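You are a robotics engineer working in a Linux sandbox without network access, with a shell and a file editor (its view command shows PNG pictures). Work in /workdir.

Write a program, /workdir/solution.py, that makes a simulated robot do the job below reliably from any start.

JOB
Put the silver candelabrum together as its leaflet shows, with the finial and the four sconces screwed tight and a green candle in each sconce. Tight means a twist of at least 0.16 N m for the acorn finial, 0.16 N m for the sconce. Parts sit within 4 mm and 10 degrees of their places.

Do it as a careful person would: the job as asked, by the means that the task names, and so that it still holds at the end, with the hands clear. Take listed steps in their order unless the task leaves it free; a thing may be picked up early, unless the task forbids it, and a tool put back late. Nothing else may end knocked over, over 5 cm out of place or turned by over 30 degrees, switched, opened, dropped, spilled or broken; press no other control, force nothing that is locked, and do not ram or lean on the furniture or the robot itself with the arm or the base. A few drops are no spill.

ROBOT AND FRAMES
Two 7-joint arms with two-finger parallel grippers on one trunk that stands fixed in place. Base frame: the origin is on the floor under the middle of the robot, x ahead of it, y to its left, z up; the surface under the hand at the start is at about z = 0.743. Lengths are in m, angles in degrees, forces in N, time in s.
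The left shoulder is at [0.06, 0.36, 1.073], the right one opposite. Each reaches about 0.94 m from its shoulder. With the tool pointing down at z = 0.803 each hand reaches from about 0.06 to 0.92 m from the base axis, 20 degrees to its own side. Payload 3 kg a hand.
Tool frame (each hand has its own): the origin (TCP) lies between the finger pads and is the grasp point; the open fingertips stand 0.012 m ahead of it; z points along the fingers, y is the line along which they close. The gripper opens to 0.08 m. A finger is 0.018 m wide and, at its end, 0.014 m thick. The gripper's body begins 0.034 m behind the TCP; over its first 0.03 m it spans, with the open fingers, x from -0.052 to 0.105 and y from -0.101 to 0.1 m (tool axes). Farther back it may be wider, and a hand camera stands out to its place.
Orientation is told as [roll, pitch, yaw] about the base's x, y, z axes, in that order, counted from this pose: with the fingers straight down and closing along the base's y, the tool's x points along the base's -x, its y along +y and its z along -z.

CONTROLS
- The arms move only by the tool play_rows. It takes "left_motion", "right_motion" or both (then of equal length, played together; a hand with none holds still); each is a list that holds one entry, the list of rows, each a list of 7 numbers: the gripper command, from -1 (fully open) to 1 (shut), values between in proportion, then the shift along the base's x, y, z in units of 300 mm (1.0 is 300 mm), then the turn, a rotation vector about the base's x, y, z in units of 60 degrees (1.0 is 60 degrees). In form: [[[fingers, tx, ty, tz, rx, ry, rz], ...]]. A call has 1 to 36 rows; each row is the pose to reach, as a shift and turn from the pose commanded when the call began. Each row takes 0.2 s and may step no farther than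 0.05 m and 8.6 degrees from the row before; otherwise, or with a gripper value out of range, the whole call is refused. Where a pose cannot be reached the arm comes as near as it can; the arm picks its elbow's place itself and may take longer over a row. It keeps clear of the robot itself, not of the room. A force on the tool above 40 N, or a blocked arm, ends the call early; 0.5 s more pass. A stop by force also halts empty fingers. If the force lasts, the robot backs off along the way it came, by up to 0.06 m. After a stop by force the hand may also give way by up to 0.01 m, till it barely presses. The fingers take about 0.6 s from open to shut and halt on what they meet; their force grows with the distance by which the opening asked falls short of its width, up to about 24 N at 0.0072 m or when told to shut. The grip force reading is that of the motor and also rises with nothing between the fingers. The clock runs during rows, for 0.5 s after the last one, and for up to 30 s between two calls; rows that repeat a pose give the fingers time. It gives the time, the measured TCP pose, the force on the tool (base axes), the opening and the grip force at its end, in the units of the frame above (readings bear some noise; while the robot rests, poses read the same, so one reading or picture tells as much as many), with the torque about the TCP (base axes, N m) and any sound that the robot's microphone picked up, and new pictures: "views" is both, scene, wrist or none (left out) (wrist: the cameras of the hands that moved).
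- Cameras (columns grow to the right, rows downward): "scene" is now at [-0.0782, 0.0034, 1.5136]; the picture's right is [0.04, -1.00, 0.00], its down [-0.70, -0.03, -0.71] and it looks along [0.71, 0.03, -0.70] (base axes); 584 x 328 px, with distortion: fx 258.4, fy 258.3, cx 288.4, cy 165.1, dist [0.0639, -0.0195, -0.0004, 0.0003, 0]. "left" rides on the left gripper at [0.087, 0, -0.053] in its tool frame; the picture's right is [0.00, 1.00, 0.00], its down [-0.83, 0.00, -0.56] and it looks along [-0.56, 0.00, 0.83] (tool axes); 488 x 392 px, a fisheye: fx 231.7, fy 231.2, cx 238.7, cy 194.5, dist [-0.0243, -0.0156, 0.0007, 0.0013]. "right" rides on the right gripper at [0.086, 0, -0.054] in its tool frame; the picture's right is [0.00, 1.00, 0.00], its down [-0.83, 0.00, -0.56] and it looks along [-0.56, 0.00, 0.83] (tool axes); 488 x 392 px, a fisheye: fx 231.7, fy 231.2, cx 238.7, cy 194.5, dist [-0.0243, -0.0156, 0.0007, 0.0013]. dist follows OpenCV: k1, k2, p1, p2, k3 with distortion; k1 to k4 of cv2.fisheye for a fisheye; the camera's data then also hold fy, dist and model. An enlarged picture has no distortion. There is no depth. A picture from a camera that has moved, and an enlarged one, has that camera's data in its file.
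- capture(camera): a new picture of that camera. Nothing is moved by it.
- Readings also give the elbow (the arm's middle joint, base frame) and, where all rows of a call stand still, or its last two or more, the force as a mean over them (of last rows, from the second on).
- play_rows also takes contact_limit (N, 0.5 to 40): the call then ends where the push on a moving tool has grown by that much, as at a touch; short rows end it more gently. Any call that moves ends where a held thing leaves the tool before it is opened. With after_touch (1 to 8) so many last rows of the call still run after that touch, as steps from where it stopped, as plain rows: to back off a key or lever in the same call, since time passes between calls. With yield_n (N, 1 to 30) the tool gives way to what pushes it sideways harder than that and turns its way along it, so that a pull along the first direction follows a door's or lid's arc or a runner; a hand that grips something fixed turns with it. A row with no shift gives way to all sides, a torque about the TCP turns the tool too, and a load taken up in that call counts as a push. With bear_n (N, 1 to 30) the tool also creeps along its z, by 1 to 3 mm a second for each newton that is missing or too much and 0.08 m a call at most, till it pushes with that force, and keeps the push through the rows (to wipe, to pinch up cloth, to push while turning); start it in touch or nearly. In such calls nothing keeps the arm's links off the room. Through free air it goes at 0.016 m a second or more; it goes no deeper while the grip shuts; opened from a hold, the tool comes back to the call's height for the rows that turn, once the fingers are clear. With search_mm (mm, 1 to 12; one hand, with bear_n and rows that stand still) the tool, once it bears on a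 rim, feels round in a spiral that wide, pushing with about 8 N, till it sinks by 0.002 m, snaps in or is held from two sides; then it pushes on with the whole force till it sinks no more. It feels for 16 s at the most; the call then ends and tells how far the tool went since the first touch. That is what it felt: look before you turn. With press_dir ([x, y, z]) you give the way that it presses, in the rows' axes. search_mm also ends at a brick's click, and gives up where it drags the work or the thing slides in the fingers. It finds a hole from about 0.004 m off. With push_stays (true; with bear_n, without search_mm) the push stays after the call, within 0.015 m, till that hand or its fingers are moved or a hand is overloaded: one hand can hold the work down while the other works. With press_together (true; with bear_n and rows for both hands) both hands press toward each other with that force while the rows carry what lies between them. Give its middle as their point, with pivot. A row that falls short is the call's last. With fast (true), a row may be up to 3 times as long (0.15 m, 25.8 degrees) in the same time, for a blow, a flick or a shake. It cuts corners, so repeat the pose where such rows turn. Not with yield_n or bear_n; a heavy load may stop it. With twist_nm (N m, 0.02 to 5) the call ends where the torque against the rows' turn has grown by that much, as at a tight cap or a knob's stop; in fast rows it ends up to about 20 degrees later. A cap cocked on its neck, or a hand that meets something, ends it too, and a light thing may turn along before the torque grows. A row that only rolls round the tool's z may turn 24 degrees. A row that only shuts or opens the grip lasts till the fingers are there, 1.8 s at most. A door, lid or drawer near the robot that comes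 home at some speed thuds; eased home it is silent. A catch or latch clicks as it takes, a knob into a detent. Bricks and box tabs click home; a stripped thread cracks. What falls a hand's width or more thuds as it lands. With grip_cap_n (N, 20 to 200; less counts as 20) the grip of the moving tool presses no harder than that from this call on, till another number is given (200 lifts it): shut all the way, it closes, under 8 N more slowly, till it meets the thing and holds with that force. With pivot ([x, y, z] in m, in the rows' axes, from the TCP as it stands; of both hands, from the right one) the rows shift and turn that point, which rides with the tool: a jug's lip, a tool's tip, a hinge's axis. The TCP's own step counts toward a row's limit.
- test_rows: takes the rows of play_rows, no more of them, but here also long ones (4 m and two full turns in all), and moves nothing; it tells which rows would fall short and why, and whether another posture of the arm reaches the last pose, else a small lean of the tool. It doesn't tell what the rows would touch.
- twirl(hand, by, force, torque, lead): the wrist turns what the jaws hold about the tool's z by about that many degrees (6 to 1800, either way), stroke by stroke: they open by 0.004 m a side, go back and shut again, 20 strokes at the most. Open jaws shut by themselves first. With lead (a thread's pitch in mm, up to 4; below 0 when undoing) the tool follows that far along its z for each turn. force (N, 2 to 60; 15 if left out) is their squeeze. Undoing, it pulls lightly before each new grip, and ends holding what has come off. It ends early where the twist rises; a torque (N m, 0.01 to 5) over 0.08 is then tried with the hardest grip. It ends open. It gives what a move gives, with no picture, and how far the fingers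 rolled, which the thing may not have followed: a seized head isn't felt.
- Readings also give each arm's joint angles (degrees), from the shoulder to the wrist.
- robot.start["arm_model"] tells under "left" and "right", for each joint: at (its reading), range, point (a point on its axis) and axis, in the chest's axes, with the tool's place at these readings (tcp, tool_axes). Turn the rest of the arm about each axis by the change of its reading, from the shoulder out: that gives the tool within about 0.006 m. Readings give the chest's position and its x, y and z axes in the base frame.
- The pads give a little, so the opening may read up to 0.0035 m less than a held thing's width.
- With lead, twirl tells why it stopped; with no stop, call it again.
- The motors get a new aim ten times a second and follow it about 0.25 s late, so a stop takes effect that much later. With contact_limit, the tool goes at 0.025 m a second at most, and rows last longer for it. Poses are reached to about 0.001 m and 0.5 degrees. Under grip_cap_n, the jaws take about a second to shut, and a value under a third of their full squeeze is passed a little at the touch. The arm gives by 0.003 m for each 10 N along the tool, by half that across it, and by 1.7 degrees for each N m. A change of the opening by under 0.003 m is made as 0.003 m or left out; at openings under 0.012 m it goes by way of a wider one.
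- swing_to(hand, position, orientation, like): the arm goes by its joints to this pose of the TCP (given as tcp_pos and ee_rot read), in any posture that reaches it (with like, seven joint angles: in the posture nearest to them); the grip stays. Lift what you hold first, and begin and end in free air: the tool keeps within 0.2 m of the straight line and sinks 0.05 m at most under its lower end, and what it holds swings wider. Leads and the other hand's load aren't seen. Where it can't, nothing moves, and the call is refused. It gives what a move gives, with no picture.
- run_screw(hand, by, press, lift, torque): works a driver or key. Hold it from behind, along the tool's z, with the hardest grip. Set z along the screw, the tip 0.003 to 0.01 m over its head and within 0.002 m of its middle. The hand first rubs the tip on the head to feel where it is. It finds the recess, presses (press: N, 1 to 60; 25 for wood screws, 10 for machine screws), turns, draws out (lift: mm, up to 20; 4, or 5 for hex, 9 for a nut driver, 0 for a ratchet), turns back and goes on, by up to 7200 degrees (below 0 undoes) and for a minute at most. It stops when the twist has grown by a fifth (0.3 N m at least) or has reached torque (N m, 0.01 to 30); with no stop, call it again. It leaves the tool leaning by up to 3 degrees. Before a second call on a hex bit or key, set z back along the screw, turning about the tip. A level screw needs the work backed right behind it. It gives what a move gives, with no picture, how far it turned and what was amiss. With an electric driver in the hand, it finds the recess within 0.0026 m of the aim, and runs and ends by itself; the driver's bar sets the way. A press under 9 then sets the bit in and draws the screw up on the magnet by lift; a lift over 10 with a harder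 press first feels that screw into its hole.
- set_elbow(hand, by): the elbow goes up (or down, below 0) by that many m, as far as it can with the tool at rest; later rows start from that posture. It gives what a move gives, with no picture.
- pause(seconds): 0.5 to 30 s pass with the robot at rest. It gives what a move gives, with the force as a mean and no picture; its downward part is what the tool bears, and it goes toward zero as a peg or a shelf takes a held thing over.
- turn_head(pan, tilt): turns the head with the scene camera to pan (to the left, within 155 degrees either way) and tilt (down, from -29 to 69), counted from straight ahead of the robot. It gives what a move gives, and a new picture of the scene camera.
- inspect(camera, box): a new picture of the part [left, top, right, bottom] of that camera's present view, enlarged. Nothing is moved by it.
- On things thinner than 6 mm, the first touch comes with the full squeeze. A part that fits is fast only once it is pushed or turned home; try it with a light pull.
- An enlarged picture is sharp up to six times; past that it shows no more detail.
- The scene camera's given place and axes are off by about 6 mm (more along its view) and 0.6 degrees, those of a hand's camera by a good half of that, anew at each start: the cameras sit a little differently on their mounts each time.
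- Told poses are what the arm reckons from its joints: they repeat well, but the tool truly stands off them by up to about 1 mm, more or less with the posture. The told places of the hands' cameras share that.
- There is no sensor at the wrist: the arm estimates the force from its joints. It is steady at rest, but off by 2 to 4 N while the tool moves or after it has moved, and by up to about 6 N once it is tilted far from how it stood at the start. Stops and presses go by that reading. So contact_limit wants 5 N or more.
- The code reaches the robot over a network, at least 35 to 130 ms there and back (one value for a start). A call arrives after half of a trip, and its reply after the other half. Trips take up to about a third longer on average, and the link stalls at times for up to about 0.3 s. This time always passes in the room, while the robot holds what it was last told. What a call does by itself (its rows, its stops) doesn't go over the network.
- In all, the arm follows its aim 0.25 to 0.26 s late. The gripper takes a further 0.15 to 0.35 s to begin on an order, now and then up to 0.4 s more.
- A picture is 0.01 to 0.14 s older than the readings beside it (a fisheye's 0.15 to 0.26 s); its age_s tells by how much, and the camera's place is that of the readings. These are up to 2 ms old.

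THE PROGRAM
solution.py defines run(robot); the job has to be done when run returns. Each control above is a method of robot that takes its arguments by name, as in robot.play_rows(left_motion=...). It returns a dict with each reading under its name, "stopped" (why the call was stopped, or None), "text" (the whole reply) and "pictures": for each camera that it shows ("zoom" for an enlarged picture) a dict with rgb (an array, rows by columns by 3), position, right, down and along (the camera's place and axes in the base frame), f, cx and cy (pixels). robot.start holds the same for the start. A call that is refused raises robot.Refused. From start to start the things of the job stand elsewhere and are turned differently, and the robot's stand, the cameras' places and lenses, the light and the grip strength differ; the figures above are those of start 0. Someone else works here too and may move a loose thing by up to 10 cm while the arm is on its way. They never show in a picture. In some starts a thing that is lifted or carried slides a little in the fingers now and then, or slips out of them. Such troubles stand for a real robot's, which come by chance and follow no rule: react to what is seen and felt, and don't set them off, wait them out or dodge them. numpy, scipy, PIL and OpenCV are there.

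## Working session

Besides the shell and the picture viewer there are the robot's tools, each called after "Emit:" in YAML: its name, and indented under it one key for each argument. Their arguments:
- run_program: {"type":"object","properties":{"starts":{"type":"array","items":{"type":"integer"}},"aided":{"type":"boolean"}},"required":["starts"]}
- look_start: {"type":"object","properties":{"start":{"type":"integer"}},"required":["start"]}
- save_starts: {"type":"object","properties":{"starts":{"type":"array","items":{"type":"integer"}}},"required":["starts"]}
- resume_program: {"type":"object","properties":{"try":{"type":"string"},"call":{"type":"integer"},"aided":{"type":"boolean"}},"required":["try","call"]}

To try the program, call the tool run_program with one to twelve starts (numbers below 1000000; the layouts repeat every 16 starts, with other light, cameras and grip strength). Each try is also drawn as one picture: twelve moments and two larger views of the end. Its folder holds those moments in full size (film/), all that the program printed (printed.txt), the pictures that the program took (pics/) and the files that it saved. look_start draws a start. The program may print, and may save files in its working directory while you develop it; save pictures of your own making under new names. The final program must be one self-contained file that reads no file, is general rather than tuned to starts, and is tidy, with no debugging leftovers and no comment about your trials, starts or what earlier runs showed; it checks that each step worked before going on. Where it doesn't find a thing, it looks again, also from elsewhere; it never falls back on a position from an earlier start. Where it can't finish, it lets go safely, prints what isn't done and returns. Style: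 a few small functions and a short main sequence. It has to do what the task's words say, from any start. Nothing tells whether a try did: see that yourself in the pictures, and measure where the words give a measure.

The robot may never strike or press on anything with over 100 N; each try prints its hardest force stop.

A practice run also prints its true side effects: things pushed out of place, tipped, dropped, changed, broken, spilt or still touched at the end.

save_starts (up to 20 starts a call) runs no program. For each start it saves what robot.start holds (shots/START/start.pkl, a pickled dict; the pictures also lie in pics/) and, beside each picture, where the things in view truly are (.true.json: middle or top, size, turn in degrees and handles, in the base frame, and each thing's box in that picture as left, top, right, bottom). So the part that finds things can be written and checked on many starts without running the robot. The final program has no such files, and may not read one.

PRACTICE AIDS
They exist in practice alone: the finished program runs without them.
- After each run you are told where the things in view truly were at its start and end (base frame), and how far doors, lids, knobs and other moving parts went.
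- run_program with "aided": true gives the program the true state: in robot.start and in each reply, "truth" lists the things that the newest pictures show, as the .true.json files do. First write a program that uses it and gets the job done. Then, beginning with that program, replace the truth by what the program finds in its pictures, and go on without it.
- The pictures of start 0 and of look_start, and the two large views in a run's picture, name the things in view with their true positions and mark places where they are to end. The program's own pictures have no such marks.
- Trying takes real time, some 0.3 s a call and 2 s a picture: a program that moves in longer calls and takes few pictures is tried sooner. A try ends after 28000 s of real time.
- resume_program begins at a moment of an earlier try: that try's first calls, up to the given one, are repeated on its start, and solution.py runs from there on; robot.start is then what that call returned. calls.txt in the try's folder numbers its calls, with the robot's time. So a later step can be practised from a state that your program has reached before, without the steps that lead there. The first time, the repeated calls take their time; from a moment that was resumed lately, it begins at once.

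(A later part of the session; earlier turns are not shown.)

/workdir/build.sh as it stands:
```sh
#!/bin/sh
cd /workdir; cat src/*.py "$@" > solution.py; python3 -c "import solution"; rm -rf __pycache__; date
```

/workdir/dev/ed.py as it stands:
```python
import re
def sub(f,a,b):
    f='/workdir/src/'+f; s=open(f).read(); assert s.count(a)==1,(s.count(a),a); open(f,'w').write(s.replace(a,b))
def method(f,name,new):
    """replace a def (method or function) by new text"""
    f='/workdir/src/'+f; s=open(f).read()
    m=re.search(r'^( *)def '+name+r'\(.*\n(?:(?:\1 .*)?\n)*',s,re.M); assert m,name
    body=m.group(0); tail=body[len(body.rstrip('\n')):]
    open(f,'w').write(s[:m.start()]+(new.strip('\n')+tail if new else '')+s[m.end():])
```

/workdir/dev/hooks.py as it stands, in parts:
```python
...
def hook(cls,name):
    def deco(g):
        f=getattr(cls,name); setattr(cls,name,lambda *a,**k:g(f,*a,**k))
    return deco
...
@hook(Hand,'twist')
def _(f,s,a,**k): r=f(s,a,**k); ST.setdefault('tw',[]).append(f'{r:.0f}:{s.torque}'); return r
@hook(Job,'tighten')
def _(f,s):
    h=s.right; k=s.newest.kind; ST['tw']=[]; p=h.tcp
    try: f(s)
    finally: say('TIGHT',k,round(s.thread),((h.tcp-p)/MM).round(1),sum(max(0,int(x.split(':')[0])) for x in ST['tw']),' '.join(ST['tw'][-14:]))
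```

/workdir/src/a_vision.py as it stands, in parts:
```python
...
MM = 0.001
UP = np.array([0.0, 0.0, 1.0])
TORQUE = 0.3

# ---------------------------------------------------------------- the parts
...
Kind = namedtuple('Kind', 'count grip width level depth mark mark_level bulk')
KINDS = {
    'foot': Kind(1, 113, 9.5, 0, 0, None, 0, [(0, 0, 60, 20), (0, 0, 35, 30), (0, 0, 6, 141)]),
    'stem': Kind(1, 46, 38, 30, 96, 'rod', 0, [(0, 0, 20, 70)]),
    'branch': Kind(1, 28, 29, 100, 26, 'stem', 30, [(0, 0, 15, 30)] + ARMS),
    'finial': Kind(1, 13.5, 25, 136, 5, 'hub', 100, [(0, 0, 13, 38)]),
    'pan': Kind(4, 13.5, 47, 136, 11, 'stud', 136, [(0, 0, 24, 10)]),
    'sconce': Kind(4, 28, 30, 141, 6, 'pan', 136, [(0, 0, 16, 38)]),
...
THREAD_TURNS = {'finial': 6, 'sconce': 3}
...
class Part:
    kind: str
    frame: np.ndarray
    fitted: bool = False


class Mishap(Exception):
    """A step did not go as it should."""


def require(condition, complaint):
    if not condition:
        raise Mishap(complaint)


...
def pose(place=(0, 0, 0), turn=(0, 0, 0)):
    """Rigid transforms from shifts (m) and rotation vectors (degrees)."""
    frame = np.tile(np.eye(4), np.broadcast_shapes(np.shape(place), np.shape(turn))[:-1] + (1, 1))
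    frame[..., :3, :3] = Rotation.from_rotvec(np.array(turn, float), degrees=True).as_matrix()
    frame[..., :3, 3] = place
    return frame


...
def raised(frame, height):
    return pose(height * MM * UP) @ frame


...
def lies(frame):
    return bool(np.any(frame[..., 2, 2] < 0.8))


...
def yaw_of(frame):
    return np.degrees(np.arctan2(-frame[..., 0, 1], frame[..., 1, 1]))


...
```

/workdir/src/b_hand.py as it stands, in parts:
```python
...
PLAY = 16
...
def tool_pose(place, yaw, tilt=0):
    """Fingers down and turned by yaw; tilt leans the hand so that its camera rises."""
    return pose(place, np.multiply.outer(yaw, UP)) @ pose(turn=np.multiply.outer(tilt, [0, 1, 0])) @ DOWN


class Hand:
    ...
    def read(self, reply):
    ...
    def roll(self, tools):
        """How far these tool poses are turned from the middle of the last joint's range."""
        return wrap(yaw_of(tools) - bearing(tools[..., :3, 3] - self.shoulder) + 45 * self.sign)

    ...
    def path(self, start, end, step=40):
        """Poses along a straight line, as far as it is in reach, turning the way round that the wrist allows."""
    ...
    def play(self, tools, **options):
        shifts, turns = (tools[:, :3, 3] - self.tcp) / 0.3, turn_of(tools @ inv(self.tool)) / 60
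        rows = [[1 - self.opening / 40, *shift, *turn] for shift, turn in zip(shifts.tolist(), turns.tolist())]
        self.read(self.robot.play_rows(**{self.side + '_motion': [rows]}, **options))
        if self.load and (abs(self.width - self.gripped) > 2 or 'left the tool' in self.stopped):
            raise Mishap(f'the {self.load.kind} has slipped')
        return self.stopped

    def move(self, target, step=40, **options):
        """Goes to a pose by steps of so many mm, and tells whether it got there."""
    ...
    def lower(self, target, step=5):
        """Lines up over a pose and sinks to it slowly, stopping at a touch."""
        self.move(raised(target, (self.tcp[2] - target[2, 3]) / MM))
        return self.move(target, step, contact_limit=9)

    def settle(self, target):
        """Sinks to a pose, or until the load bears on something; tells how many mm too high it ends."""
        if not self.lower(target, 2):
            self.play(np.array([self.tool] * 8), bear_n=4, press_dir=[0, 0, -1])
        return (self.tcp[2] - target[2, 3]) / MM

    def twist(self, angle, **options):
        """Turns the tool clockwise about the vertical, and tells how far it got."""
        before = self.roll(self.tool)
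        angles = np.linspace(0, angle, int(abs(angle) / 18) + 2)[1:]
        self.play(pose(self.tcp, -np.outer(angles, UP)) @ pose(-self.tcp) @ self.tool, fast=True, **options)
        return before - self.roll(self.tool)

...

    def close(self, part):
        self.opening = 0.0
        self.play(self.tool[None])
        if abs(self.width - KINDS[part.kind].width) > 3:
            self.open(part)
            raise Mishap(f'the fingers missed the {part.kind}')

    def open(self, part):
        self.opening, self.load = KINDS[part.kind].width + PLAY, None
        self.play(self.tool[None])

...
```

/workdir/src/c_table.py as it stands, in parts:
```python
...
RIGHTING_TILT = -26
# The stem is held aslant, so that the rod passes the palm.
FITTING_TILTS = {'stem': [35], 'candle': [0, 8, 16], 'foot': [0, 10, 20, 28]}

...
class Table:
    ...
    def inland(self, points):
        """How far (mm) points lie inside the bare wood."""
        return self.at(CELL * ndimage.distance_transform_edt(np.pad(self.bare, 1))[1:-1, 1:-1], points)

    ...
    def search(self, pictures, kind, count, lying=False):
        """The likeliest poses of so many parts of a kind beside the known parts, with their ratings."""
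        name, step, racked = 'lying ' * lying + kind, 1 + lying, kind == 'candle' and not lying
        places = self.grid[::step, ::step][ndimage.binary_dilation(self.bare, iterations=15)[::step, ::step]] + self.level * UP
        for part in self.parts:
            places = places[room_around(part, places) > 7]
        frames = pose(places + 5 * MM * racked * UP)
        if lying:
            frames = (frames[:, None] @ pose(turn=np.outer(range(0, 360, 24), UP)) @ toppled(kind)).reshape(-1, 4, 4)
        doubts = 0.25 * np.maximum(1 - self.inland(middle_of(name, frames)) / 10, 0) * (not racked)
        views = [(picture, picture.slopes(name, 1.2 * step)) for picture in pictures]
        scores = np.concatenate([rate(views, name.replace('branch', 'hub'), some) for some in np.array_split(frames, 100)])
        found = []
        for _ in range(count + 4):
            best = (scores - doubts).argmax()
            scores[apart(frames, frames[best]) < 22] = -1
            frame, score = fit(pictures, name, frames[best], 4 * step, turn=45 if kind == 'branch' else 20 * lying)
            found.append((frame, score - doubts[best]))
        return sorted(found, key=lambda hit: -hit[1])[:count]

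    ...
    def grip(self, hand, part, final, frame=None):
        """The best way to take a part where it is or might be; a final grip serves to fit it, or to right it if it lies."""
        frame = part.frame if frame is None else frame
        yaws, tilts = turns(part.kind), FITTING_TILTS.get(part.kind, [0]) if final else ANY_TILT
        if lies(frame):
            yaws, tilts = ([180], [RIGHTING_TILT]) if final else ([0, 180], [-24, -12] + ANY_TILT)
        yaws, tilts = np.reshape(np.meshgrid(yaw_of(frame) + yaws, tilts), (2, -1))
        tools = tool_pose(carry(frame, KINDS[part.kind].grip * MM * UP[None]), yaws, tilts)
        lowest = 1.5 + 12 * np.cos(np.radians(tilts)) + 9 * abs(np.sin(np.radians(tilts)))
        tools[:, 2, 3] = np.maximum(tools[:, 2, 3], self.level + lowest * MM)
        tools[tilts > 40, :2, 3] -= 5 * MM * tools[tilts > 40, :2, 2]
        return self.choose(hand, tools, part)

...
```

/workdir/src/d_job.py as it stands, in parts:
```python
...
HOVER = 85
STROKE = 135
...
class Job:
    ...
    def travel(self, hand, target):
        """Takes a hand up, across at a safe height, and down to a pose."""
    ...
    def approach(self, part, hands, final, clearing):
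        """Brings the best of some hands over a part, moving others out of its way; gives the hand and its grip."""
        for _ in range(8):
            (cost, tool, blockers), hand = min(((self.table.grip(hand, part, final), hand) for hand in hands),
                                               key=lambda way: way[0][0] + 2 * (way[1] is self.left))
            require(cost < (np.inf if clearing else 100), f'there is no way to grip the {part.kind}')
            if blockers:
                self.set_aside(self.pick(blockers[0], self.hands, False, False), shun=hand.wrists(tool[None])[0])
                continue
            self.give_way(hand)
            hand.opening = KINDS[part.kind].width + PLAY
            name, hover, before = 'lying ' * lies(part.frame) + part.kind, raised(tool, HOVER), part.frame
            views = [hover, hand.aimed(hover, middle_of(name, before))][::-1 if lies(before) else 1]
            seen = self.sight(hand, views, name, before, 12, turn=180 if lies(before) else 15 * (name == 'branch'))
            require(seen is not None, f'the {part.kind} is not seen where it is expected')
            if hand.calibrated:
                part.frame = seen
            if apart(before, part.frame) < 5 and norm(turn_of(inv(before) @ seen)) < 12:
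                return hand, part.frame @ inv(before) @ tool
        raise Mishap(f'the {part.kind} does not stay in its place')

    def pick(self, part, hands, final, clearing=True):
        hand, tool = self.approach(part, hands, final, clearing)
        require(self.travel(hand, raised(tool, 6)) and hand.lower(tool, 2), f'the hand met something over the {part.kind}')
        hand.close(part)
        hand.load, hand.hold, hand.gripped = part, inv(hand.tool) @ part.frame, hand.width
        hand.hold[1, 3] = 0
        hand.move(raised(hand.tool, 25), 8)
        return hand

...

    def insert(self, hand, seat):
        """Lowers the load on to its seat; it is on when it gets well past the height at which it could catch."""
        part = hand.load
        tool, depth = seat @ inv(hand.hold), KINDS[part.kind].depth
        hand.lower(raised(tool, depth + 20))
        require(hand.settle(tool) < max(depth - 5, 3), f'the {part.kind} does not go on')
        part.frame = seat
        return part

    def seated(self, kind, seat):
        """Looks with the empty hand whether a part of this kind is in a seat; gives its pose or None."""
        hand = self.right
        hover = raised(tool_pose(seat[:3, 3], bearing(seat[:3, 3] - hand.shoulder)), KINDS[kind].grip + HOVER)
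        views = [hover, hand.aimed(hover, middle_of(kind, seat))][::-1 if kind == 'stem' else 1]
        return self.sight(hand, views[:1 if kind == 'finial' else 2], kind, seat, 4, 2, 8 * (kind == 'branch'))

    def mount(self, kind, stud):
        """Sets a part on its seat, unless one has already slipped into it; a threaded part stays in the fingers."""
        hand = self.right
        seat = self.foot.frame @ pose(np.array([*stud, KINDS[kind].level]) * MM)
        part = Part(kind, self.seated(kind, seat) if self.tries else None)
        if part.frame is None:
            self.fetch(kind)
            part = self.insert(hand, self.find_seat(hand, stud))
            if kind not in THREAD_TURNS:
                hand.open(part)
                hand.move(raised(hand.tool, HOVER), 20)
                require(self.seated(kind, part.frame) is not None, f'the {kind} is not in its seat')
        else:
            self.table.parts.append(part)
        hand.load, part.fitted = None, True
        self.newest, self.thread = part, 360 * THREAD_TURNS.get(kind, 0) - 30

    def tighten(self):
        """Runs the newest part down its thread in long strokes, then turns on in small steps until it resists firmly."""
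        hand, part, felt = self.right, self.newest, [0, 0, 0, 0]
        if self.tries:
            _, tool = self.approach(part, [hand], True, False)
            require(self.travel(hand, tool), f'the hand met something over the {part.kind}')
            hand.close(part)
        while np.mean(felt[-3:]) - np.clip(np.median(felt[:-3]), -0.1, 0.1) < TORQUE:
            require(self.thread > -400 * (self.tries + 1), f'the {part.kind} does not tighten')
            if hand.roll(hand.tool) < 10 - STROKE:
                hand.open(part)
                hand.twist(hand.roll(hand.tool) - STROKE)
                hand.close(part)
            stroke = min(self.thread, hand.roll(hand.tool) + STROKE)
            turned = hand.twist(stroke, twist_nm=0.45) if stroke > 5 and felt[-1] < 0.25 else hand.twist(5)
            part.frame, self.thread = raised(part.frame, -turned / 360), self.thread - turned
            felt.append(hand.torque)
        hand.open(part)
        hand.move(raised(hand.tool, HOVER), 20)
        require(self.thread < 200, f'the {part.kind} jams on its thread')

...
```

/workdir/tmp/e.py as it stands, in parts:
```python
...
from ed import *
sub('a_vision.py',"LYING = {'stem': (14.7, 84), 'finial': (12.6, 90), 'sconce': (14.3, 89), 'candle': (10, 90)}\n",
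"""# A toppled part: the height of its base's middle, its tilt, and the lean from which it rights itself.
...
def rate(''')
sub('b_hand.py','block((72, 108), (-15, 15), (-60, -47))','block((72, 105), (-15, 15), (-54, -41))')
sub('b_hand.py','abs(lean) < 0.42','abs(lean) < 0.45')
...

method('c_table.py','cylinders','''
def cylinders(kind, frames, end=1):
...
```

View /workdir/tmp/a.png

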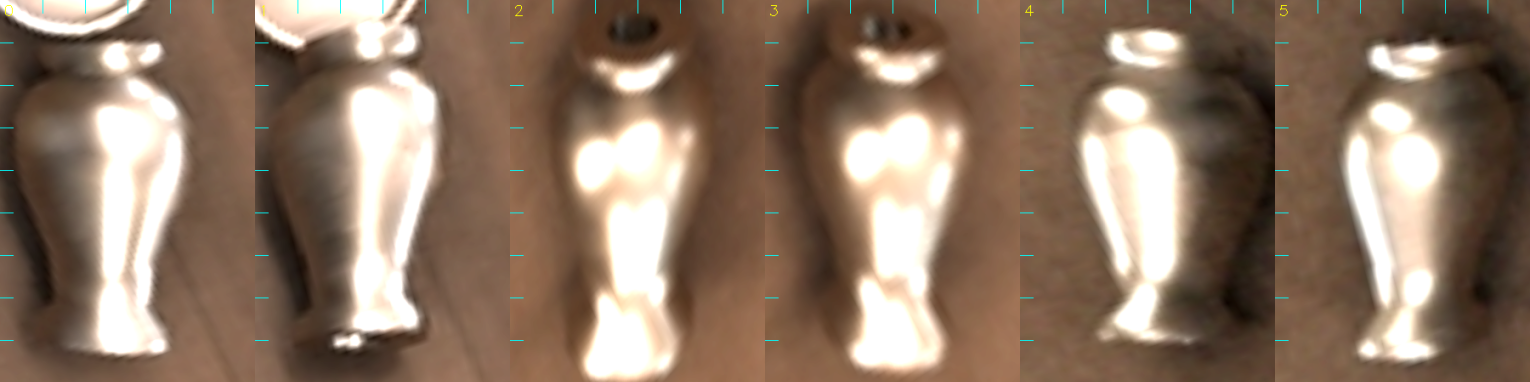

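```bash
cd /workdir && python3 - <<'E'
import sys; sys.path.insert(0,'dev')
from ed import *
A,B,C,D='a_vision.py','b_hand.py','c_table.py','d_job.py'
sub(A,"TORQUE = 0.3\n","TIGHT = 0.18\n")
sub(A,"'stem': Kind(1, 46, 38, 30, 96,","'stem': Kind(1, 74, 27.5, 30, 90,")
sub(A,"Kind(4, 13.5, 47,","Kind(4, 13.5, 46.5,")
sub(A,'''    fitted: bool = False
''','''    fitted: bool = False

    @property
    def size(self):
        """The measures of the part; a toppled stem is gripped by its belly."""
        return KINDS[self.kind]._replace(grip=46, width=38) if self.kind == 'stem' and lies(self.frame) else KINDS[self.kind]
''')
sub(B,"abs(self.width - self.gripped) > 2 or","abs(self.width - self.gripped) > 2.5 or")
method(B,'close','''    def close(self, part):
        self.opening, self.gripped = 0.0, part.size.width
        self.play(self.tool[None])
        if abs(self.width - self.gripped) > 2.5:
            self.open(part)
            raise Mishap(f'the fingers missed the {part.kind}')
''')
sub(B,"KINDS[part.kind].width + PLAY","part.size.width + PLAY")
sub(C,"KINDS[part.kind].width + PLAY","part.size.width + PLAY")
sub(D,"KINDS[part.kind].width + PLAY","part.size.width + PLAY")
sub(C,"KINDS[part.kind].grip","part.size.grip")
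sub(C,'''# The stem is held aslant, so that the rod passes the palm.
FITTING_TILTS = {'stem': [35], 'candle\'''','''FITTING_TILTS = {'candle\'''')
sub(C,"frames = pose(places + 5 * MM * racked * UP)","frames = pose(places + np.outer(racked * (self.inland(places) < 12), 5 * MM * UP))")
sub(D,"2 * (way[1] is self.left)","0.4 * (way[1] is self.left)")
sub(D,"hand.load, hand.hold, hand.gripped = part, inv(hand.tool) @ part.frame, hand.width","hand.load, hand.hold = part, inv(hand.tool) @ part.frame")
method(D,'insert','''    def insert(self, hand, seat):
        """Lowers the load on to its seat; it is on when it gets well past the height at which it could catch.

        The stem is left to slide the last few mm by itself, as the rod would meet the palm."""
        part = hand.load
        tool, depth = raised(seat, 6 * (part.kind == 'stem')) @ inv(hand.hold), part.size.depth
        hand.lower(raised(tool, depth + 20))
        require(hand.settle(tool) < max(depth - 5, 3), f'the {part.kind} does not go on')
        part.frame = seat
        return part
''')
sub(D,"360 * THREAD_TURNS.get(kind, 0) - 30","360 * THREAD_TURNS.get(kind, 0) - 20")
method(D,'tighten','''    def tighten(self):
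        """Runs the newest part down its thread in long strokes, then turns on in small steps until it resists firmly.

        The twist is measured by how much the reading falls when the fingers open, which is free of the arm's bias."""
        hand, part, twists = self.right, self.newest, [0, 0]
        if self.tries:
            self.reach_for(part)
        while sorted(twists)[-2] < TIGHT:
            require(self.thread > -300 * (self.tries + 1), f'the {part.kind} does not tighten')
            if hand.roll(hand.tool) < 10 - STROKE:
                hand.open(part)
                hand.twist(hand.roll(hand.tool) - STROKE)
            hand.close(part)
            turned = hand.twist(np.clip(self.thread, 6, hand.roll(hand.tool) + STROKE))
            part.frame, self.thread, strained = raised(part.frame, -turned / 360), self.thread - turned, hand.torque
            hand.open(part)
            twists.append((strained - hand.torque) * (self.thread < 0))
        hand.move(raised(hand.tool, HOVER), 20)
''')
sub(D,'''    def tighten(self):''','''    def reach_for(self, part):
        """Puts the open fingers around a fitted part."""
        hand, seen = self.right, self.seated(part.kind, part.frame)
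        require(seen is not None, f'the {part.kind} is not in its seat')
        hand.opening = part.size.width + PLAY
        tool = raised(tool_pose([*seen[:2, 3], part.frame[2, 3]], yaw_of(hand.tool)), part.size.grip + 1)
        require(self.travel(hand, tool), f'the hand met something over the {part.kind}')

    def tighten(self):''')
sub(D,"views[:1 if kind == 'finial' else 2]","views")
E
python3 - <<'E'
s=open('/workdir/dev/hooks.py').read()
s=s.replace('''def _(f,s,a,**k): r=f(s,a,**k); ST.setdefault('tw',[]).append(f'{r:.0f}:{s.torque}'); return r''','''def _(f,s,a,**k): r=f(s,a,**k); ST['turned']=r; return r
@hook(Hand,'open')
def _(f,s,p):
    t,w=s.torque,s.width; f(s,p)
    if ST.pop('turned',0)>0: ST['tw'].append(f"{t-s.torque:.2f}/{w:.1f}")''')
s=s.replace("sum(max(0,int(x.split(':')[0])) for x in ST['tw']),","").replace("ST['tw'][-14:]","ST['tw']")
open('/workdir/dev/hooks.py','w').write(s)
E
ls tmp pics | head -60; ls runs/002_start1/pics | head
```

```text
pics:

tmp:
a.png
b.png
cal1.pkl
e.py
lay.png
m0.png
m1.png
map14.pkl
map15.pkl
map2.pkl
map5.pkl
map6.pkl
o1
o2
q.py
src_016
000_left.json
000_left.png
000_right.json
000_right.png
000_scene.json
000_scene.png
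001_zoom.json
001_zoom.png
002_zoom.json
002_zoom.png
```

View /workdir/runs/002_start1/pics/001_zoom.png

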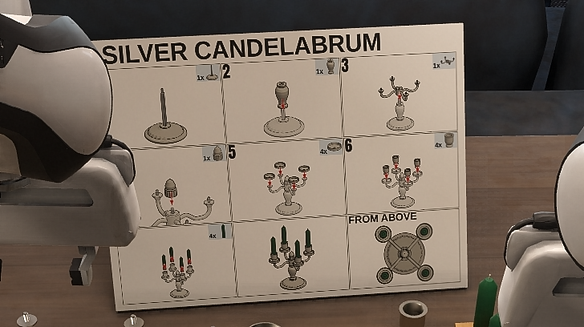

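```bash
cd /workdir && python3 - <<'E'
import sys; sys.path.insert(0,'dev')
from ed import *
D='d_job.py'
sub(D,'''            if hand.roll(hand.tool) < 10 - STROKE:
                hand.open(part)
                hand.twist(hand.roll(hand.tool) - STROKE)
''','')
sub(D,'''(self.thread < 0))
''','''(self.thread < 0))
            if hand.roll(hand.tool) < 10 - STROKE:
                hand.twist(hand.roll(hand.tool) - STROKE)
''')
E
./build.sh dev/hooks.py
```

```text
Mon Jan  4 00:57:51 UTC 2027
```

Emit:
run_program:
  starts: [0,2,3,4,5,6]
  aided: true

```text
start 0: the program ran to its end; ended at 599 s after 273 calls; force stops 0; side effects: none; picture: runs/025_start0/film.png
truly, at the start (base frame, m): candelabrum foot middle [0.712, 0.133, 0.813], turned -82.0 degrees; baluster stem middle [0.649, 0.259, 0.778], turned -79.0 degrees; four-armed branch middle [0.778, 0.331, 0.765], turned -103.0 degrees; drip pan middle [0.63, 0.018, 0.748], turned -75.0 degrees; green candle middle [0.597, -0.184, 0.798], turned -86.0 degrees; drip pan middle [0.705, 0.007, 0.748], turned -101.0 degrees; green candle middle [0.657, -0.18, 0.798], turned -86.0 degrees; drip pan middle [0.776, 0.0, 0.748], turned -82.0 degrees; green candle middle [0.717, -0.176, 0.798], turned -86.0 degrees; drip pan middle [0.868, 0.027, 0.748], turned -94.0 degrees; green candle middle [0.777, -0.172, 0.798], turned -86.0 degrees; acorn finial middle [0.627, 0.372, 0.762], turned -104.0 degrees; sconce middle [0.565, 0.003, 0.762], turned -106.0 degrees; sconce middle [0.725, -0.109, 0.762], turned -74.0 degrees; sconce middle [0.776, -0.072, 0.762], turned -53.0 degrees; sconce middle [0.866, -0.075, 0.762], turned -72.0 degrees
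truly, at the end (base frame, m): candelabrum foot middle [0.66, -0.41, 0.813], turned -129.0 degrees; baluster stem middle [0.599, 0.155, 0.76], turned -112.0 degrees; four-armed branch middle [0.778, 0.331, 0.765], turned -103.0 degrees; drip pan middle [0.63, 0.018, 0.748], turned -75.0 degrees; green candle middle [0.597, -0.184, 0.798], turned -86.0 degrees; drip pan middle [0.705, 0.007, 0.748], turned -101.0 degrees; green candle middle [0.657, -0.18, 0.798], turned -86.0 degrees; drip pan middle [0.776, 0.0, 0.748], turned -82.0 degrees; green candle middle [0.717, -0.176, 0.798], turned -86.0 degrees; drip pan middle [0.868, 0.027, 0.748], turned -94.0 degrees; green candle middle [0.777, -0.172, 0.798], turned -86.0 degrees; acorn finial middle [0.627, 0.372, 0.762], turned -104.0 degrees; sconce middle [0.565, 0.003, 0.762], turned -106.0 degrees; sconce middle [0.725, -0.109, 0.762], turned -74.0 degrees; sconce middle [0.776, -0.072, 0.762], turned -53.0 degrees; sconce middle [0.866, -0.075, 0.762], turned -72.0 degrees
Setback: the stem has slipped
Setback: the stem has slipped
Setback: the fingers missed the stem
Setback: the fingers missed the stem
Setback: the stem has slipped
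Setback: the stem has slipped
Setback: the fingers missed the stem
Setback: the stem is not seen where it is expected
Not fitted: stem, branch, finial, pan, pan, pan, pan, sconce, sconce, sconce, sconce, candle, candle, candle, candle

start 2: the program ran to its end; ended at 604 s after 249 calls; force stops 0; side effects: none; picture: runs/025_start2/film.png
truly, at the start (base frame, m): candelabrum foot middle [0.759, 0.094, 0.806], turned -75.0 degrees; baluster stem middle [0.636, 0.208, 0.771], turned -94.0 degrees; four-armed branch middle [0.812, 0.285, 0.758], turned -102.0 degrees; drip pan middle [0.654, -0.039, 0.741], turned -88.0 degrees; green candle middle [0.625, -0.182, 0.791], turned -94.0 degrees; drip pan middle [0.611, 0.092, 0.741], turned -123.0 degrees; green candle middle [0.685, -0.186, 0.791], turned -94.0 degrees; drip pan middle [0.729, -0.043, 0.741], turned -91.0 degrees; green candle middle [0.745, -0.19, 0.791], turned -94.0 degrees; drip pan middle [0.831, -0.029, 0.741], turned -120.0 degrees; green candle middle [0.804, -0.194, 0.791], turned -94.0 degrees; acorn finial middle [0.589, 0.296, 0.755], turned -114.0 degrees; sconce middle [0.605, -0.099, 0.755], turned -108.0 degrees; sconce middle [0.651, 0.021, 0.755], turned -111.0 degrees; sconce middle [0.733, -0.112, 0.755], turned -108.0 degrees; sconce middle [0.923, -0.138, 0.755], turned -120.0 degrees
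truly, at the end (base frame, m): candelabrum foot middle [0.64, -0.397, 0.806], turned -94.0 degrees; baluster stem middle [0.638, 0.207, 0.771], turned -90.0 degrees; four-armed branch middle [0.812, 0.285, 0.758], turned -102.0 degrees; drip pan middle [0.654, -0.039, 0.741], turned -88.0 degrees; green candle middle [0.625, -0.182, 0.791], turned -94.0 degrees; drip pan middle [0.611, 0.092, 0.741], turned -123.0 degrees; green candle middle [0.685, -0.186, 0.791], turned -94.0 degrees; drip pan middle [0.729, -0.043, 0.741], turned -91.0 degrees; green candle middle [0.745, -0.19, 0.791], turned -94.0 degrees; drip pan middle [0.831, -0.029, 0.741], turned -120.0 degrees; green candle middle [0.804, -0.194, 0.791], turned -94.0 degrees; acorn finial middle [0.589, 0.296, 0.755], turned -114.0 degrees; sconce middle [0.605, -0.099, 0.755], turned -108.0 degrees; sconce middle [0.651, 0.021, 0.755], turned -111.0 degrees; sconce middle [0.733, -0.112, 0.755], turned -108.0 degrees; sconce middle [0.923, -0.138, 0.755], turned -120.0 degrees
Setback: the stem has slipped
Setback: the stem has slipped
Setback: the stem has slipped
Setback: the stem has slipped
Setback: the fingers missed the stem
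Setback: the fingers missed the stem
Setback: the stem has slipped
Setback: the fingers missed the stem
Not fitted: stem, branch, finial, pan, pan, pan, pan, sconce, sconce, sconce, sconce, candle, candle, candle, candle

start 3: the program ran to its end; ended at 646 s after 281 calls; force stops 0; side effects: none; picture: runs/025_start3/film.png
truly, at the start (base frame, m): candelabrum foot middle [0.764, 0.022, 0.815], turned -86.0 degrees; baluster stem middle [0.661, 0.17, 0.779], turned -93.0 degrees; four-armed branch middle [0.846, 0.205, 0.766], turned -85.0 degrees; drip pan middle [0.633, -0.084, 0.749], turned -96.0 degrees; green candle middle [0.638, -0.239, 0.799], turned -97.0 degrees; drip pan middle [0.705, -0.1, 0.749], turned -94.0 degrees; green candle middle [0.698, -0.247, 0.799], turned -97.0 degrees; drip pan middle [0.784, -0.097, 0.749], turned -122.0 degrees; green candle middle [0.757, -0.255, 0.799], turned -97.0 degrees; drip pan middle [0.877, -0.082, 0.749], turned -106.0 degrees; green candle middle [0.817, -0.263, 0.799], turned -97.0 degrees; acorn finial middle [0.678, 0.274, 0.763], turned -108.0 degrees; sconce middle [0.558, -0.115, 0.763], turned -73.0 degrees; sconce middle [0.66, -0.158, 0.763], turned -68.0 degrees; sconce middle [0.772, -0.178, 0.763], turned -89.0 degrees; sconce middle [0.875, -0.182, 0.763], turned -94.0 degrees
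truly, at the end (base frame, m): candelabrum foot middle [0.595, -0.524, 0.815], turned -123.0 degrees; baluster stem middle [0.585, 0.011, 0.779], turned 173.0 degrees; four-armed branch middle [0.846, 0.205, 0.766], turned -85.0 degrees; drip pan middle [0.633, -0.084, 0.749], turned -96.0 degrees; green candle middle [0.638, -0.239, 0.799], turned -97.0 degrees; drip pan middle [0.705, -0.1, 0.749], turned -94.0 degrees; green candle middle [0.698, -0.247, 0.799], turned -97.0 degrees; drip pan middle [0.784, -0.097, 0.749], turned -122.0 degrees; green candle middle [0.757, -0.255, 0.799], turned -97.0 degrees; drip pan middle [0.877, -0.082, 0.749], turned -106.0 degrees; green candle middle [0.817, -0.263, 0.799], turned -97.0 degrees; acorn finial middle [0.678, 0.274, 0.763], turned -108.0 degrees; sconce middle [0.558, -0.115, 0.763], turned -73.0 degrees; sconce middle [0.66, -0.158, 0.763], turned -68.0 degrees; sconce middle [0.772, -0.178, 0.763], turned -89.0 degrees; sconce middle [0.875, -0.182, 0.763], turned -94.0 degrees
Setback: the fingers missed the stem
Setback: the stem has slipped
Setback: the fingers missed the stem
Setback: the stem has slipped
Setback: the fingers missed the stem
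Setback: the fingers missed the stem
Setback: the stem has slipped
Setback: the stem has slipped
Not fitted: stem, branch, finial, pan, pan, pan, pan, sconce, sconce, sconce, sconce, candle, candle, candle, candle

start 4: the program ran to its end; ended at 573 s after 241 calls; force stops 0; side effects: none; picture: runs/025_start4/film.png
truly, at the start (base frame, m): candelabrum foot middle [0.729, -0.003, 0.801], turned -107.0 degrees; baluster stem middle [0.653, 0.151, 0.766], turned -119.0 degrees; four-armed branch middle [0.829, 0.211, 0.753], turned -117.0 degrees; drip pan middle [0.598, 0.013, 0.736], turned -109.0 degrees; green candle middle [0.574, -0.258, 0.786], turned -103.0 degrees; drip pan middle [0.709, -0.119, 0.736], turned -91.0 degrees; green candle middle [0.633, -0.271, 0.786], turned -103.0 degrees; drip pan middle [0.784, -0.129, 0.736], turned -96.0 degrees; green candle middle [0.691, -0.284, 0.786], turned -103.0 degrees; drip pan middle [0.872, -0.02, 0.736], turned -123.0 degrees; green candle middle [0.75, -0.298, 0.786], turned -103.0 degrees; acorn finial middle [0.665, 0.234, 0.75], turned -77.0 degrees; sconce middle [0.594, -0.181, 0.75], turned -80.0 degrees; sconce middle [0.672, -0.176, 0.75], turned -109.0 degrees; sconce middle [0.797, -0.2, 0.75], turned -78.0 degrees; sconce middle [0.856, -0.209, 0.75], turned -77.0 degrees
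truly, at the end (base frame, m): candelabrum foot middle [0.608, -0.541, 0.801], turned -152.0 degrees; baluster stem middle [0.657, 0.151, 0.766], turned -143.0 degrees; four-armed branch middle [0.829, 0.211, 0.753], turned -117.0 degrees; drip pan middle [0.598, 0.013, 0.736], turned -109.0 degrees; green candle middle [0.574, -0.258, 0.786], turned -103.0 degrees; drip pan middle [0.709, -0.119, 0.736], turned -91.0 degrees; green candle middle [0.633, -0.271, 0.786], turned -103.0 degrees; drip pan middle [0.784, -0.129, 0.736], turned -96.0 degrees; green candle middle [0.691, -0.284, 0.786], turned -103.0 degrees; drip pan middle [0.872, -0.02, 0.736], turned -123.0 degrees; green candle middle [0.75, -0.298, 0.786], turned -103.0 degrees; acorn finial middle [0.665, 0.234, 0.75], turned -77.0 degrees; sconce middle [0.594, -0.181, 0.75], turned -80.0 degrees; sconce middle [0.672, -0.176, 0.75], turned -109.0 degrees; sconce middle [0.797, -0.2, 0.75], turned -78.0 degrees; sconce middle [0.856, -0.209, 0.75], turned -77.0 degrees
Setback: the stem has slipped
Setback: the stem has slipped
Setback: the fingers missed the stem
Setback: the stem has slipped
Setback: the stem has slipped
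Setback: the stem has slipped
Setback: the stem has slipped
Setback: the stem has slipped
Not fitted: stem, branch, finial, pan, pan, pan, pan, sconce, sconce, sconce, sconce, candle, candle, candle, candle

start 5: the program ran to its end; ended at 2344 s after 1176 calls; force stops 0; side effects: none; picture: runs/025_start5/film.png
truly, at the start (base frame, m): candelabrum foot middle [0.781, 0.106, 0.813], turned -93.0 degrees; baluster stem middle [0.623, 0.203, 0.777], turned -84.0 degrees; four-armed branch middle [0.786, 0.299, 0.764], turned -80.0 degrees; drip pan middle [0.639, -0.085, 0.747], turned -100.0 degrees; green candle middle [0.643, -0.182, 0.797], turned -83.0 degrees; drip pan middle [0.646, 0.068, 0.747], turned -54.0 degrees; green candle middle [0.703, -0.174, 0.797], turned -83.0 degrees; drip pan middle [0.722, -0.014, 0.747], turned -88.0 degrees; green candle middle [0.762, -0.166, 0.797], turned -83.0 degrees; drip pan middle [0.832, -0.031, 0.747], turned -121.0 degrees; green candle middle [0.822, -0.159, 0.797], turned -83.0 degrees; acorn finial middle [0.677, 0.253, 0.761], turned -85.0 degrees; sconce middle [0.573, -0.009, 0.761], turned -54.0 degrees; sconce middle [0.717, -0.096, 0.761], turned -94.0 degrees; sconce middle [0.814, -0.1, 0.761], turned -84.0 degrees; sconce middle [0.902, -0.115, 0.761], turned -87.0 degrees
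truly, at the end (base frame, m): candelabrum foot middle [0.657, -0.432, 0.813], turned -136.0 degrees; baluster stem middle [0.656, -0.432, 0.807], turned -130.0 degrees; four-armed branch middle [0.656, -0.432, 0.864], turned -135.0 degrees; drip pan middle [0.572, -0.431, 0.883], turned -84.0 degrees; green candle middle [0.741, -0.432, 0.946], turned -102.0 degrees; drip pan middle [0.741, -0.432, 0.883], turned -84.0 degrees; green candle middle [0.639, -0.688, 0.792], turned -109.0 degrees; drip pan middle [0.656, -0.517, 0.883], turned -66.0 degrees; green candle middle [0.656, -0.516, 0.946], turned -69.0 degrees; drip pan middle [0.656, -0.348, 0.883], turned -180.0 degrees; green candle middle [0.593, -0.095, 0.792], turned -98.0 degrees; acorn finial middle [0.657, -0.432, 0.891], turned -162.0 degrees; sconce middle [0.741, -0.432, 0.899], turned -110.0 degrees; sconce middle [0.656, -0.517, 0.899], turned -57.0 degrees; sconce middle [0.571, -0.431, 0.899], turned -176.0 degrees; sconce middle [0.657, -0.347, 0.899], turned -87.0 degrees
Setback: the foot has slipped
Setback: the stem has slipped
Setback: the sconce has slipped
Setback: the sconce does not go on
Setback: the candle does not go on
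Setback: the candle does not go on
Setback: the candle does not go on
Setback: the candle does not go on
Setback: the candle does not go on
Setback: the candle does not go on
Setback: the candle does not go on
Setback: the candle does not go on
Setback: the candle does not go on
Setback: the candle does not go on
Not fitted: candle, candle

start 6: the program ran to its end; ended at 591 s after 237 calls; force stops 0; side effects: none; picture: runs/025_start6/film.png
truly, at the start (base frame, m): candelabrum foot middle [0.541, -0.497, 0.801], turned -123.0 degrees; baluster stem middle [0.633, -0.36, 0.765], turned -143.0 degrees; four-armed branch middle [0.751, -0.432, 0.752], turned -125.0 degrees; drip pan middle [0.385, -0.525, 0.735], turned -111.0 degrees; green candle middle [0.295, -0.618, 0.785], turned -141.0 degrees; drip pan middle [0.434, -0.578, 0.735], turned -137.0 degrees; green candle middle [0.332, -0.665, 0.785], turned -141.0 degrees; drip pan middle [0.485, -0.628, 0.735], turned -129.0 degrees; green candle middle [0.37, -0.712, 0.785], turned -141.0 degrees; drip pan middle [0.594, -0.64, 0.735], turned -122.0 degrees; green candle middle [0.407, -0.758, 0.785], turned -141.0 degrees; acorn finial middle [0.65, -0.265, 0.749], turned -129.0 degrees; sconce middle [0.331, -0.475, 0.749], turned -120.0 degrees; sconce middle [0.365, -0.603, 0.749], turned -130.0 degrees; sconce middle [0.454, -0.69, 0.749], turned -140.0 degrees; sconce middle [0.515, -0.787, 0.749], turned -127.0 degrees
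truly, at the end (base frame, m): candelabrum foot middle [0.026, -0.893, 0.801], turned 176.0 degrees; baluster stem middle [0.004, -0.991, 0.748], turned -88.0 degrees; four-armed branch middle [0.751, -0.432, 0.752], turned -125.0 degrees; drip pan middle [0.385, -0.525, 0.735], turned -111.0 degrees; green candle middle [0.295, -0.618, 0.785], turned -141.0 degrees; drip pan middle [0.434, -0.578, 0.735], turned -137.0 degrees; green candle middle [0.332, -0.665, 0.785], turned -141.0 degrees; drip pan middle [0.485, -0.628, 0.735], turned -129.0 degrees; green candle middle [0.37, -0.712, 0.785], turned -141.0 degrees; drip pan middle [0.594, -0.64, 0.735], turned -122.0 degrees; green candle middle [0.407, -0.758, 0.785], turned -141.0 degrees; acorn finial middle [0.65, -0.265, 0.749], turned -129.0 degrees; sconce middle [0.331, -0.475, 0.749], turned -120.0 degrees; sconce middle [0.365, -0.603, 0.749], turned -130.0 degrees; sconce middle [0.454, -0.69, 0.749], turned -140.0 degrees; sconce middle [0.515, -0.787, 0.749], turned -127.0 degrees
Setback: the stem has slipped
Setback: the stem is not seen where it is expected
Setback: the stem is not seen where it is expected
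Setback: the stem is not seen where it is expected
Setback: the stem is not seen where it is expected
Setback: no stem is found
Setback: the stem is not seen where it is expected
Setback: the stem is not seen where it is expected
Not fitted: stem, branch, finial, pan, pan, pan, pan, sconce, sconce, sconce, sconce, candle, candle, candle, candle
```

```bash
cd /workdir && for s in 0 2 4 6; do echo == $s; grep -v SURVEY runs/025_start$s/trace.txt | sed -n '7,19p' | cut -c1-110; done; grep -E '^(5[4-9]|60) ' runs/025_start4/joints.txt;  grep -E '^(5[4-9]|60) ' runs/025_start2/joints.txt
```

```text
== 0
[52 104s]   #15 stem 0.86 d [-4.9  4.4  6.3] 0.0 err [-5.   3.7  6.3] tilt 0
[52 104s] PICK left stem [0.649 0.258 0.817] y2 t0
[58 115s]   STOP play_rows ng left the tool; the commanded pose is now the measured one [-0.6, 1.7, -2.9] [0.1
[58 115s] MISHAP the stem has slipped
[75 156s]   #20 stem 0.11 d [ 0.2  2.6 -2. ] 0.0 err [  11.8 -665.9   27.9] tilt 0
[77 158s]   #21 stem 0.07 d [3.3 0.8 1.5] 0.0 err [  15.  -667.7   31.5] tilt 0
[82 166s]   #22 stem 0.86 d [-4.2  5.3  6.4] 0.0 err [-4.6  3.8  6.4] tilt 0
[82 166s] PICK left stem [0.649 0.256 0.817] y-5 t0
[88 177s]   STOP play_rows ng left the tool; the commanded pose is now the measured one [-0.7, 0.8, -1.5] [-0.
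[88 177s] MISHAP the stem has slipped
[102 216s]   #27 stem 0.11 d [-1.4  3.9  2. ] 0.0 err [  12.  -661.9   31.9] tilt 0
[104 218s]   #28 stem 0.10 d [ 4.   1.2 -0.6] 0.0 err [  17.4 -664.7   29.3] tilt 0
[109 226s]   #29 stem 0.82 d [-4.6 -2.2  5.9] 0.0 err [-3.8 -2.8  5.9] tilt 0
== 2
[51 116s]   #15 stem 0.87 d [2.3 2.9 2.1] 0.0 err [1.7 2.9 2.6] tilt 0
[51 116s] PICK left stem [0.635 0.208 0.811] y-0 t0
[57 128s]   STOP play_rows ng left the tool; the commanded pose is now the measured one [0.7, 1.2, -2.9] [0.2,
[57 128s] MISHAP the stem has slipped
[75 173s]   #20 stem 0.11 d [-0.4  1.3 -2. ] 0.0 err [   3.6 -602.2   28.5] tilt 0
[77 175s]   #21 stem 0.10 d [3.1 0.9 2. ] 0.0 err [   7.1 -602.5   32.5] tilt 0
[82 184s]   #22 stem 0.87 d [2.3 2.6 1.7] 0.0 err [2.1 2.8 2.2] tilt 0
[82 184s] PICK left stem [0.637 0.207 0.811] y-8 t0
[88 195s]   STOP play_rows ng left the tool; the commanded pose is now the measured one [2.0, 1.2, -0.8] [-0.2
[88 195s] MISHAP the stem has slipped
[103 242s]   #27 stem 0.15 d [-0.5  3.7 -2. ] 0.0 err [   3.8 -599.3   28.5] tilt 0
[105 244s]   #28 stem 0.09 d [ 2.7 -1.   2. ] 0.0 err [   7.  -603.9   32.5] tilt 0
[110 253s]   #29 stem 0.87 d [2.3 2.7 1.9] 0.0 err [1.7 3.1 2.4] tilt 0
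== 4
[51 108s]   #15 stem 0.83 d [ 0.3 -0.8  0. ] 0.0 err [-0.5 -0.9 -0.3] tilt 0
[51 108s] PICK right stem [0.653 0.15  0.805] y-3 t0
[57 119s]   STOP play_rows ng left the tool; the commanded pose is now the measured one [0.2, 0.4, 0.1] [-0.6,
[57 119s] MISHAP the stem has slipped
[71 159s]   #20 stem 0.16 d [ 0.6  3.4 -2. ] 0.0 err [ -45.1 -687.2   27.7] tilt 0
[73 160s]   #21 stem 0.08 d [ 1.1 -1.8 -1.1] 0.0 err [ -44.6 -692.4   28.6] tilt 0
[77 168s]   #22 stem 0.83 d [ 0.3 -0.8  0. ] 0.0 err [-0.3 -1.1 -0.3] tilt 0
[77 168s] PICK right stem [0.653 0.15  0.805] y-3 t0
[83 179s]   STOP play_rows ng left the tool; the commanded pose is now the measured one [0.7, -0.6, -0.4] [0.5
[83 179s] MISHAP the stem has slipped
[97 226s]   #27 stem 0.16 d [ 0.9  3.4 -2. ] 0.0 err [ -45.9 -686.2   27.7] tilt 0
[99 228s]   #28 stem 0.09 d [ 2.3 -1.8 -2. ] 0.0 err [ -44.6 -691.4   27.7] tilt 0
[103 236s]   #29 stem 0.85 d [ 0.3 -0.8  0. ] 0.0 err [-1.  -0.1 -0.3] tilt 0
== 6
[52 119s] PICK right stem [ 0.633 -0.359  0.805] y-0 t0
[58 131s]   SHORT right [ 0.634 -0.359  0.834] [-1.3 -1.1 -4.2] [-0.   0.2  0. ] [-19.8, 27.5, 19.1, 122.3, -1
[62 142s]   #16 rod 0.40 d [-0.4 -0.   0. ] 15.3 err [-0.1  0.6  0.3] tilt 0
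[63 143s]   STOP play_rows ng left the tool; the commanded pose is now the measured one [-0.5, -0.8, 0.8] [1.9
[63 143s]   HEARD thud
[63 143s] MISHAP the stem has slipped
[76 191s]   SHORT right [ 0.897 -0.488  0.92 ] [-43.7   6.9   0.6] [ 0.2 -0.1  0. ] [-12.8, 65.2, 10.9, 38.0, 
[77 191s]   #21 stem 0.04 d [ 2.7 -2.9  0.8] 0.0 err [813.  513.1  48.6] tilt 84
[79 192s]   #22 stem 0.03 d [ 2.1 -4.   0.7] 0.0 err [812.3 512.   48.5] tilt 84
[84 203s]   #23 stem 0.14 d [-6.8  5.3  0. ] 0.0 err [ 21.4 119.6  17.8] tilt 84
[89 209s]   #24 stem 0.11 d [ 0.4 -8.9  0. ] 0.0 err [ 28.6 105.3  17.8] tilt 84
[89 209s] MISHAP the stem is not seen where it is expected
[105 260s]   #29 stem 0.15 d [ 3.8 -1.7 -0. ] 0.0 err [26.2 97.4 47.8] tilt 84
54 play_ r [0.653 0.15  0.81 ] [ 0  0 37] [41 64  0 56  0 60  3] [1.0, 1.1, -0.2] 0.0433
55 play_ r [0.652 0.151 0.805] [ 0  0 38] [41 64  0 56  0 59  3] [1.2, 0.1, 0.5] 0.0433
56 play_ r [0.652 0.151 0.806] [ 0  0 38] [41 64  0 56  0 59  3] [0.9, 0.8, 1.5] 0.0292
57 play_ r [0.652 0.15  0.822] [ 0  0 38] [41 62  0 57  0 60  3] [-0.6, -2.1, -0.8] 0.0
58 pause r [0.652 0.15  0.822] [ 0  0 38] [41 62  0 57  0 60  3] [0.0, -0.7, -0.8] 0.0
59 play_ r [0.652 0.15  0.822] [ 0  0 38] [41 62  0 57  0 60  3] [-0.1, -0.7, -0.8] 0.043
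60 play_ r [0.652 0.15  0.901] [ 0  0 38] [41 56  0 58  0 67  3] [0.6, 0.5, -0.4] 0.043
54 play_ l [0.636 0.208 0.816] [  0   0 -15] [ 17  31  -3 117   3  33  -2] [-0.6, -0.1, 0.4] 0.0441
55 play_ l [0.634 0.208 0.81 ] [  0   0 -15] [ 18  31  -3 117   2  31  -2] [2.2, 2.0, 1.0] 0.0441
56 play_ l [0.636 0.207 0.815] [  0  -1 -15] [ 18  31  -3 117   2  31  -1] [1.6, -0.2, 7.4] 0.0274
57 play_ l [0.635 0.208 0.828] [  0   0 -15] [ 18  29  -3 117   2  33  -2] [0.7, 1.2, -2.9] 0.0034
58 pause r [ 0.42  -0.44   1.103] [0 0 0] [-25 -34  11 146   7  68 -19] [0.1, 0.4, -0.5] 0.0258
59 play_ l [0.635 0.208 0.828] [  0   0 -15] [ 18  29  -3 118   2  33  -2] [-0.8, 0.2, -2.7] 0.0441
60 play_ l [0.635 0.208 0.906] [  0   0 -15] [ 18  20  -3 117   1  42  -1] [-0.7, 2.1, -1.5] 0.0441
```

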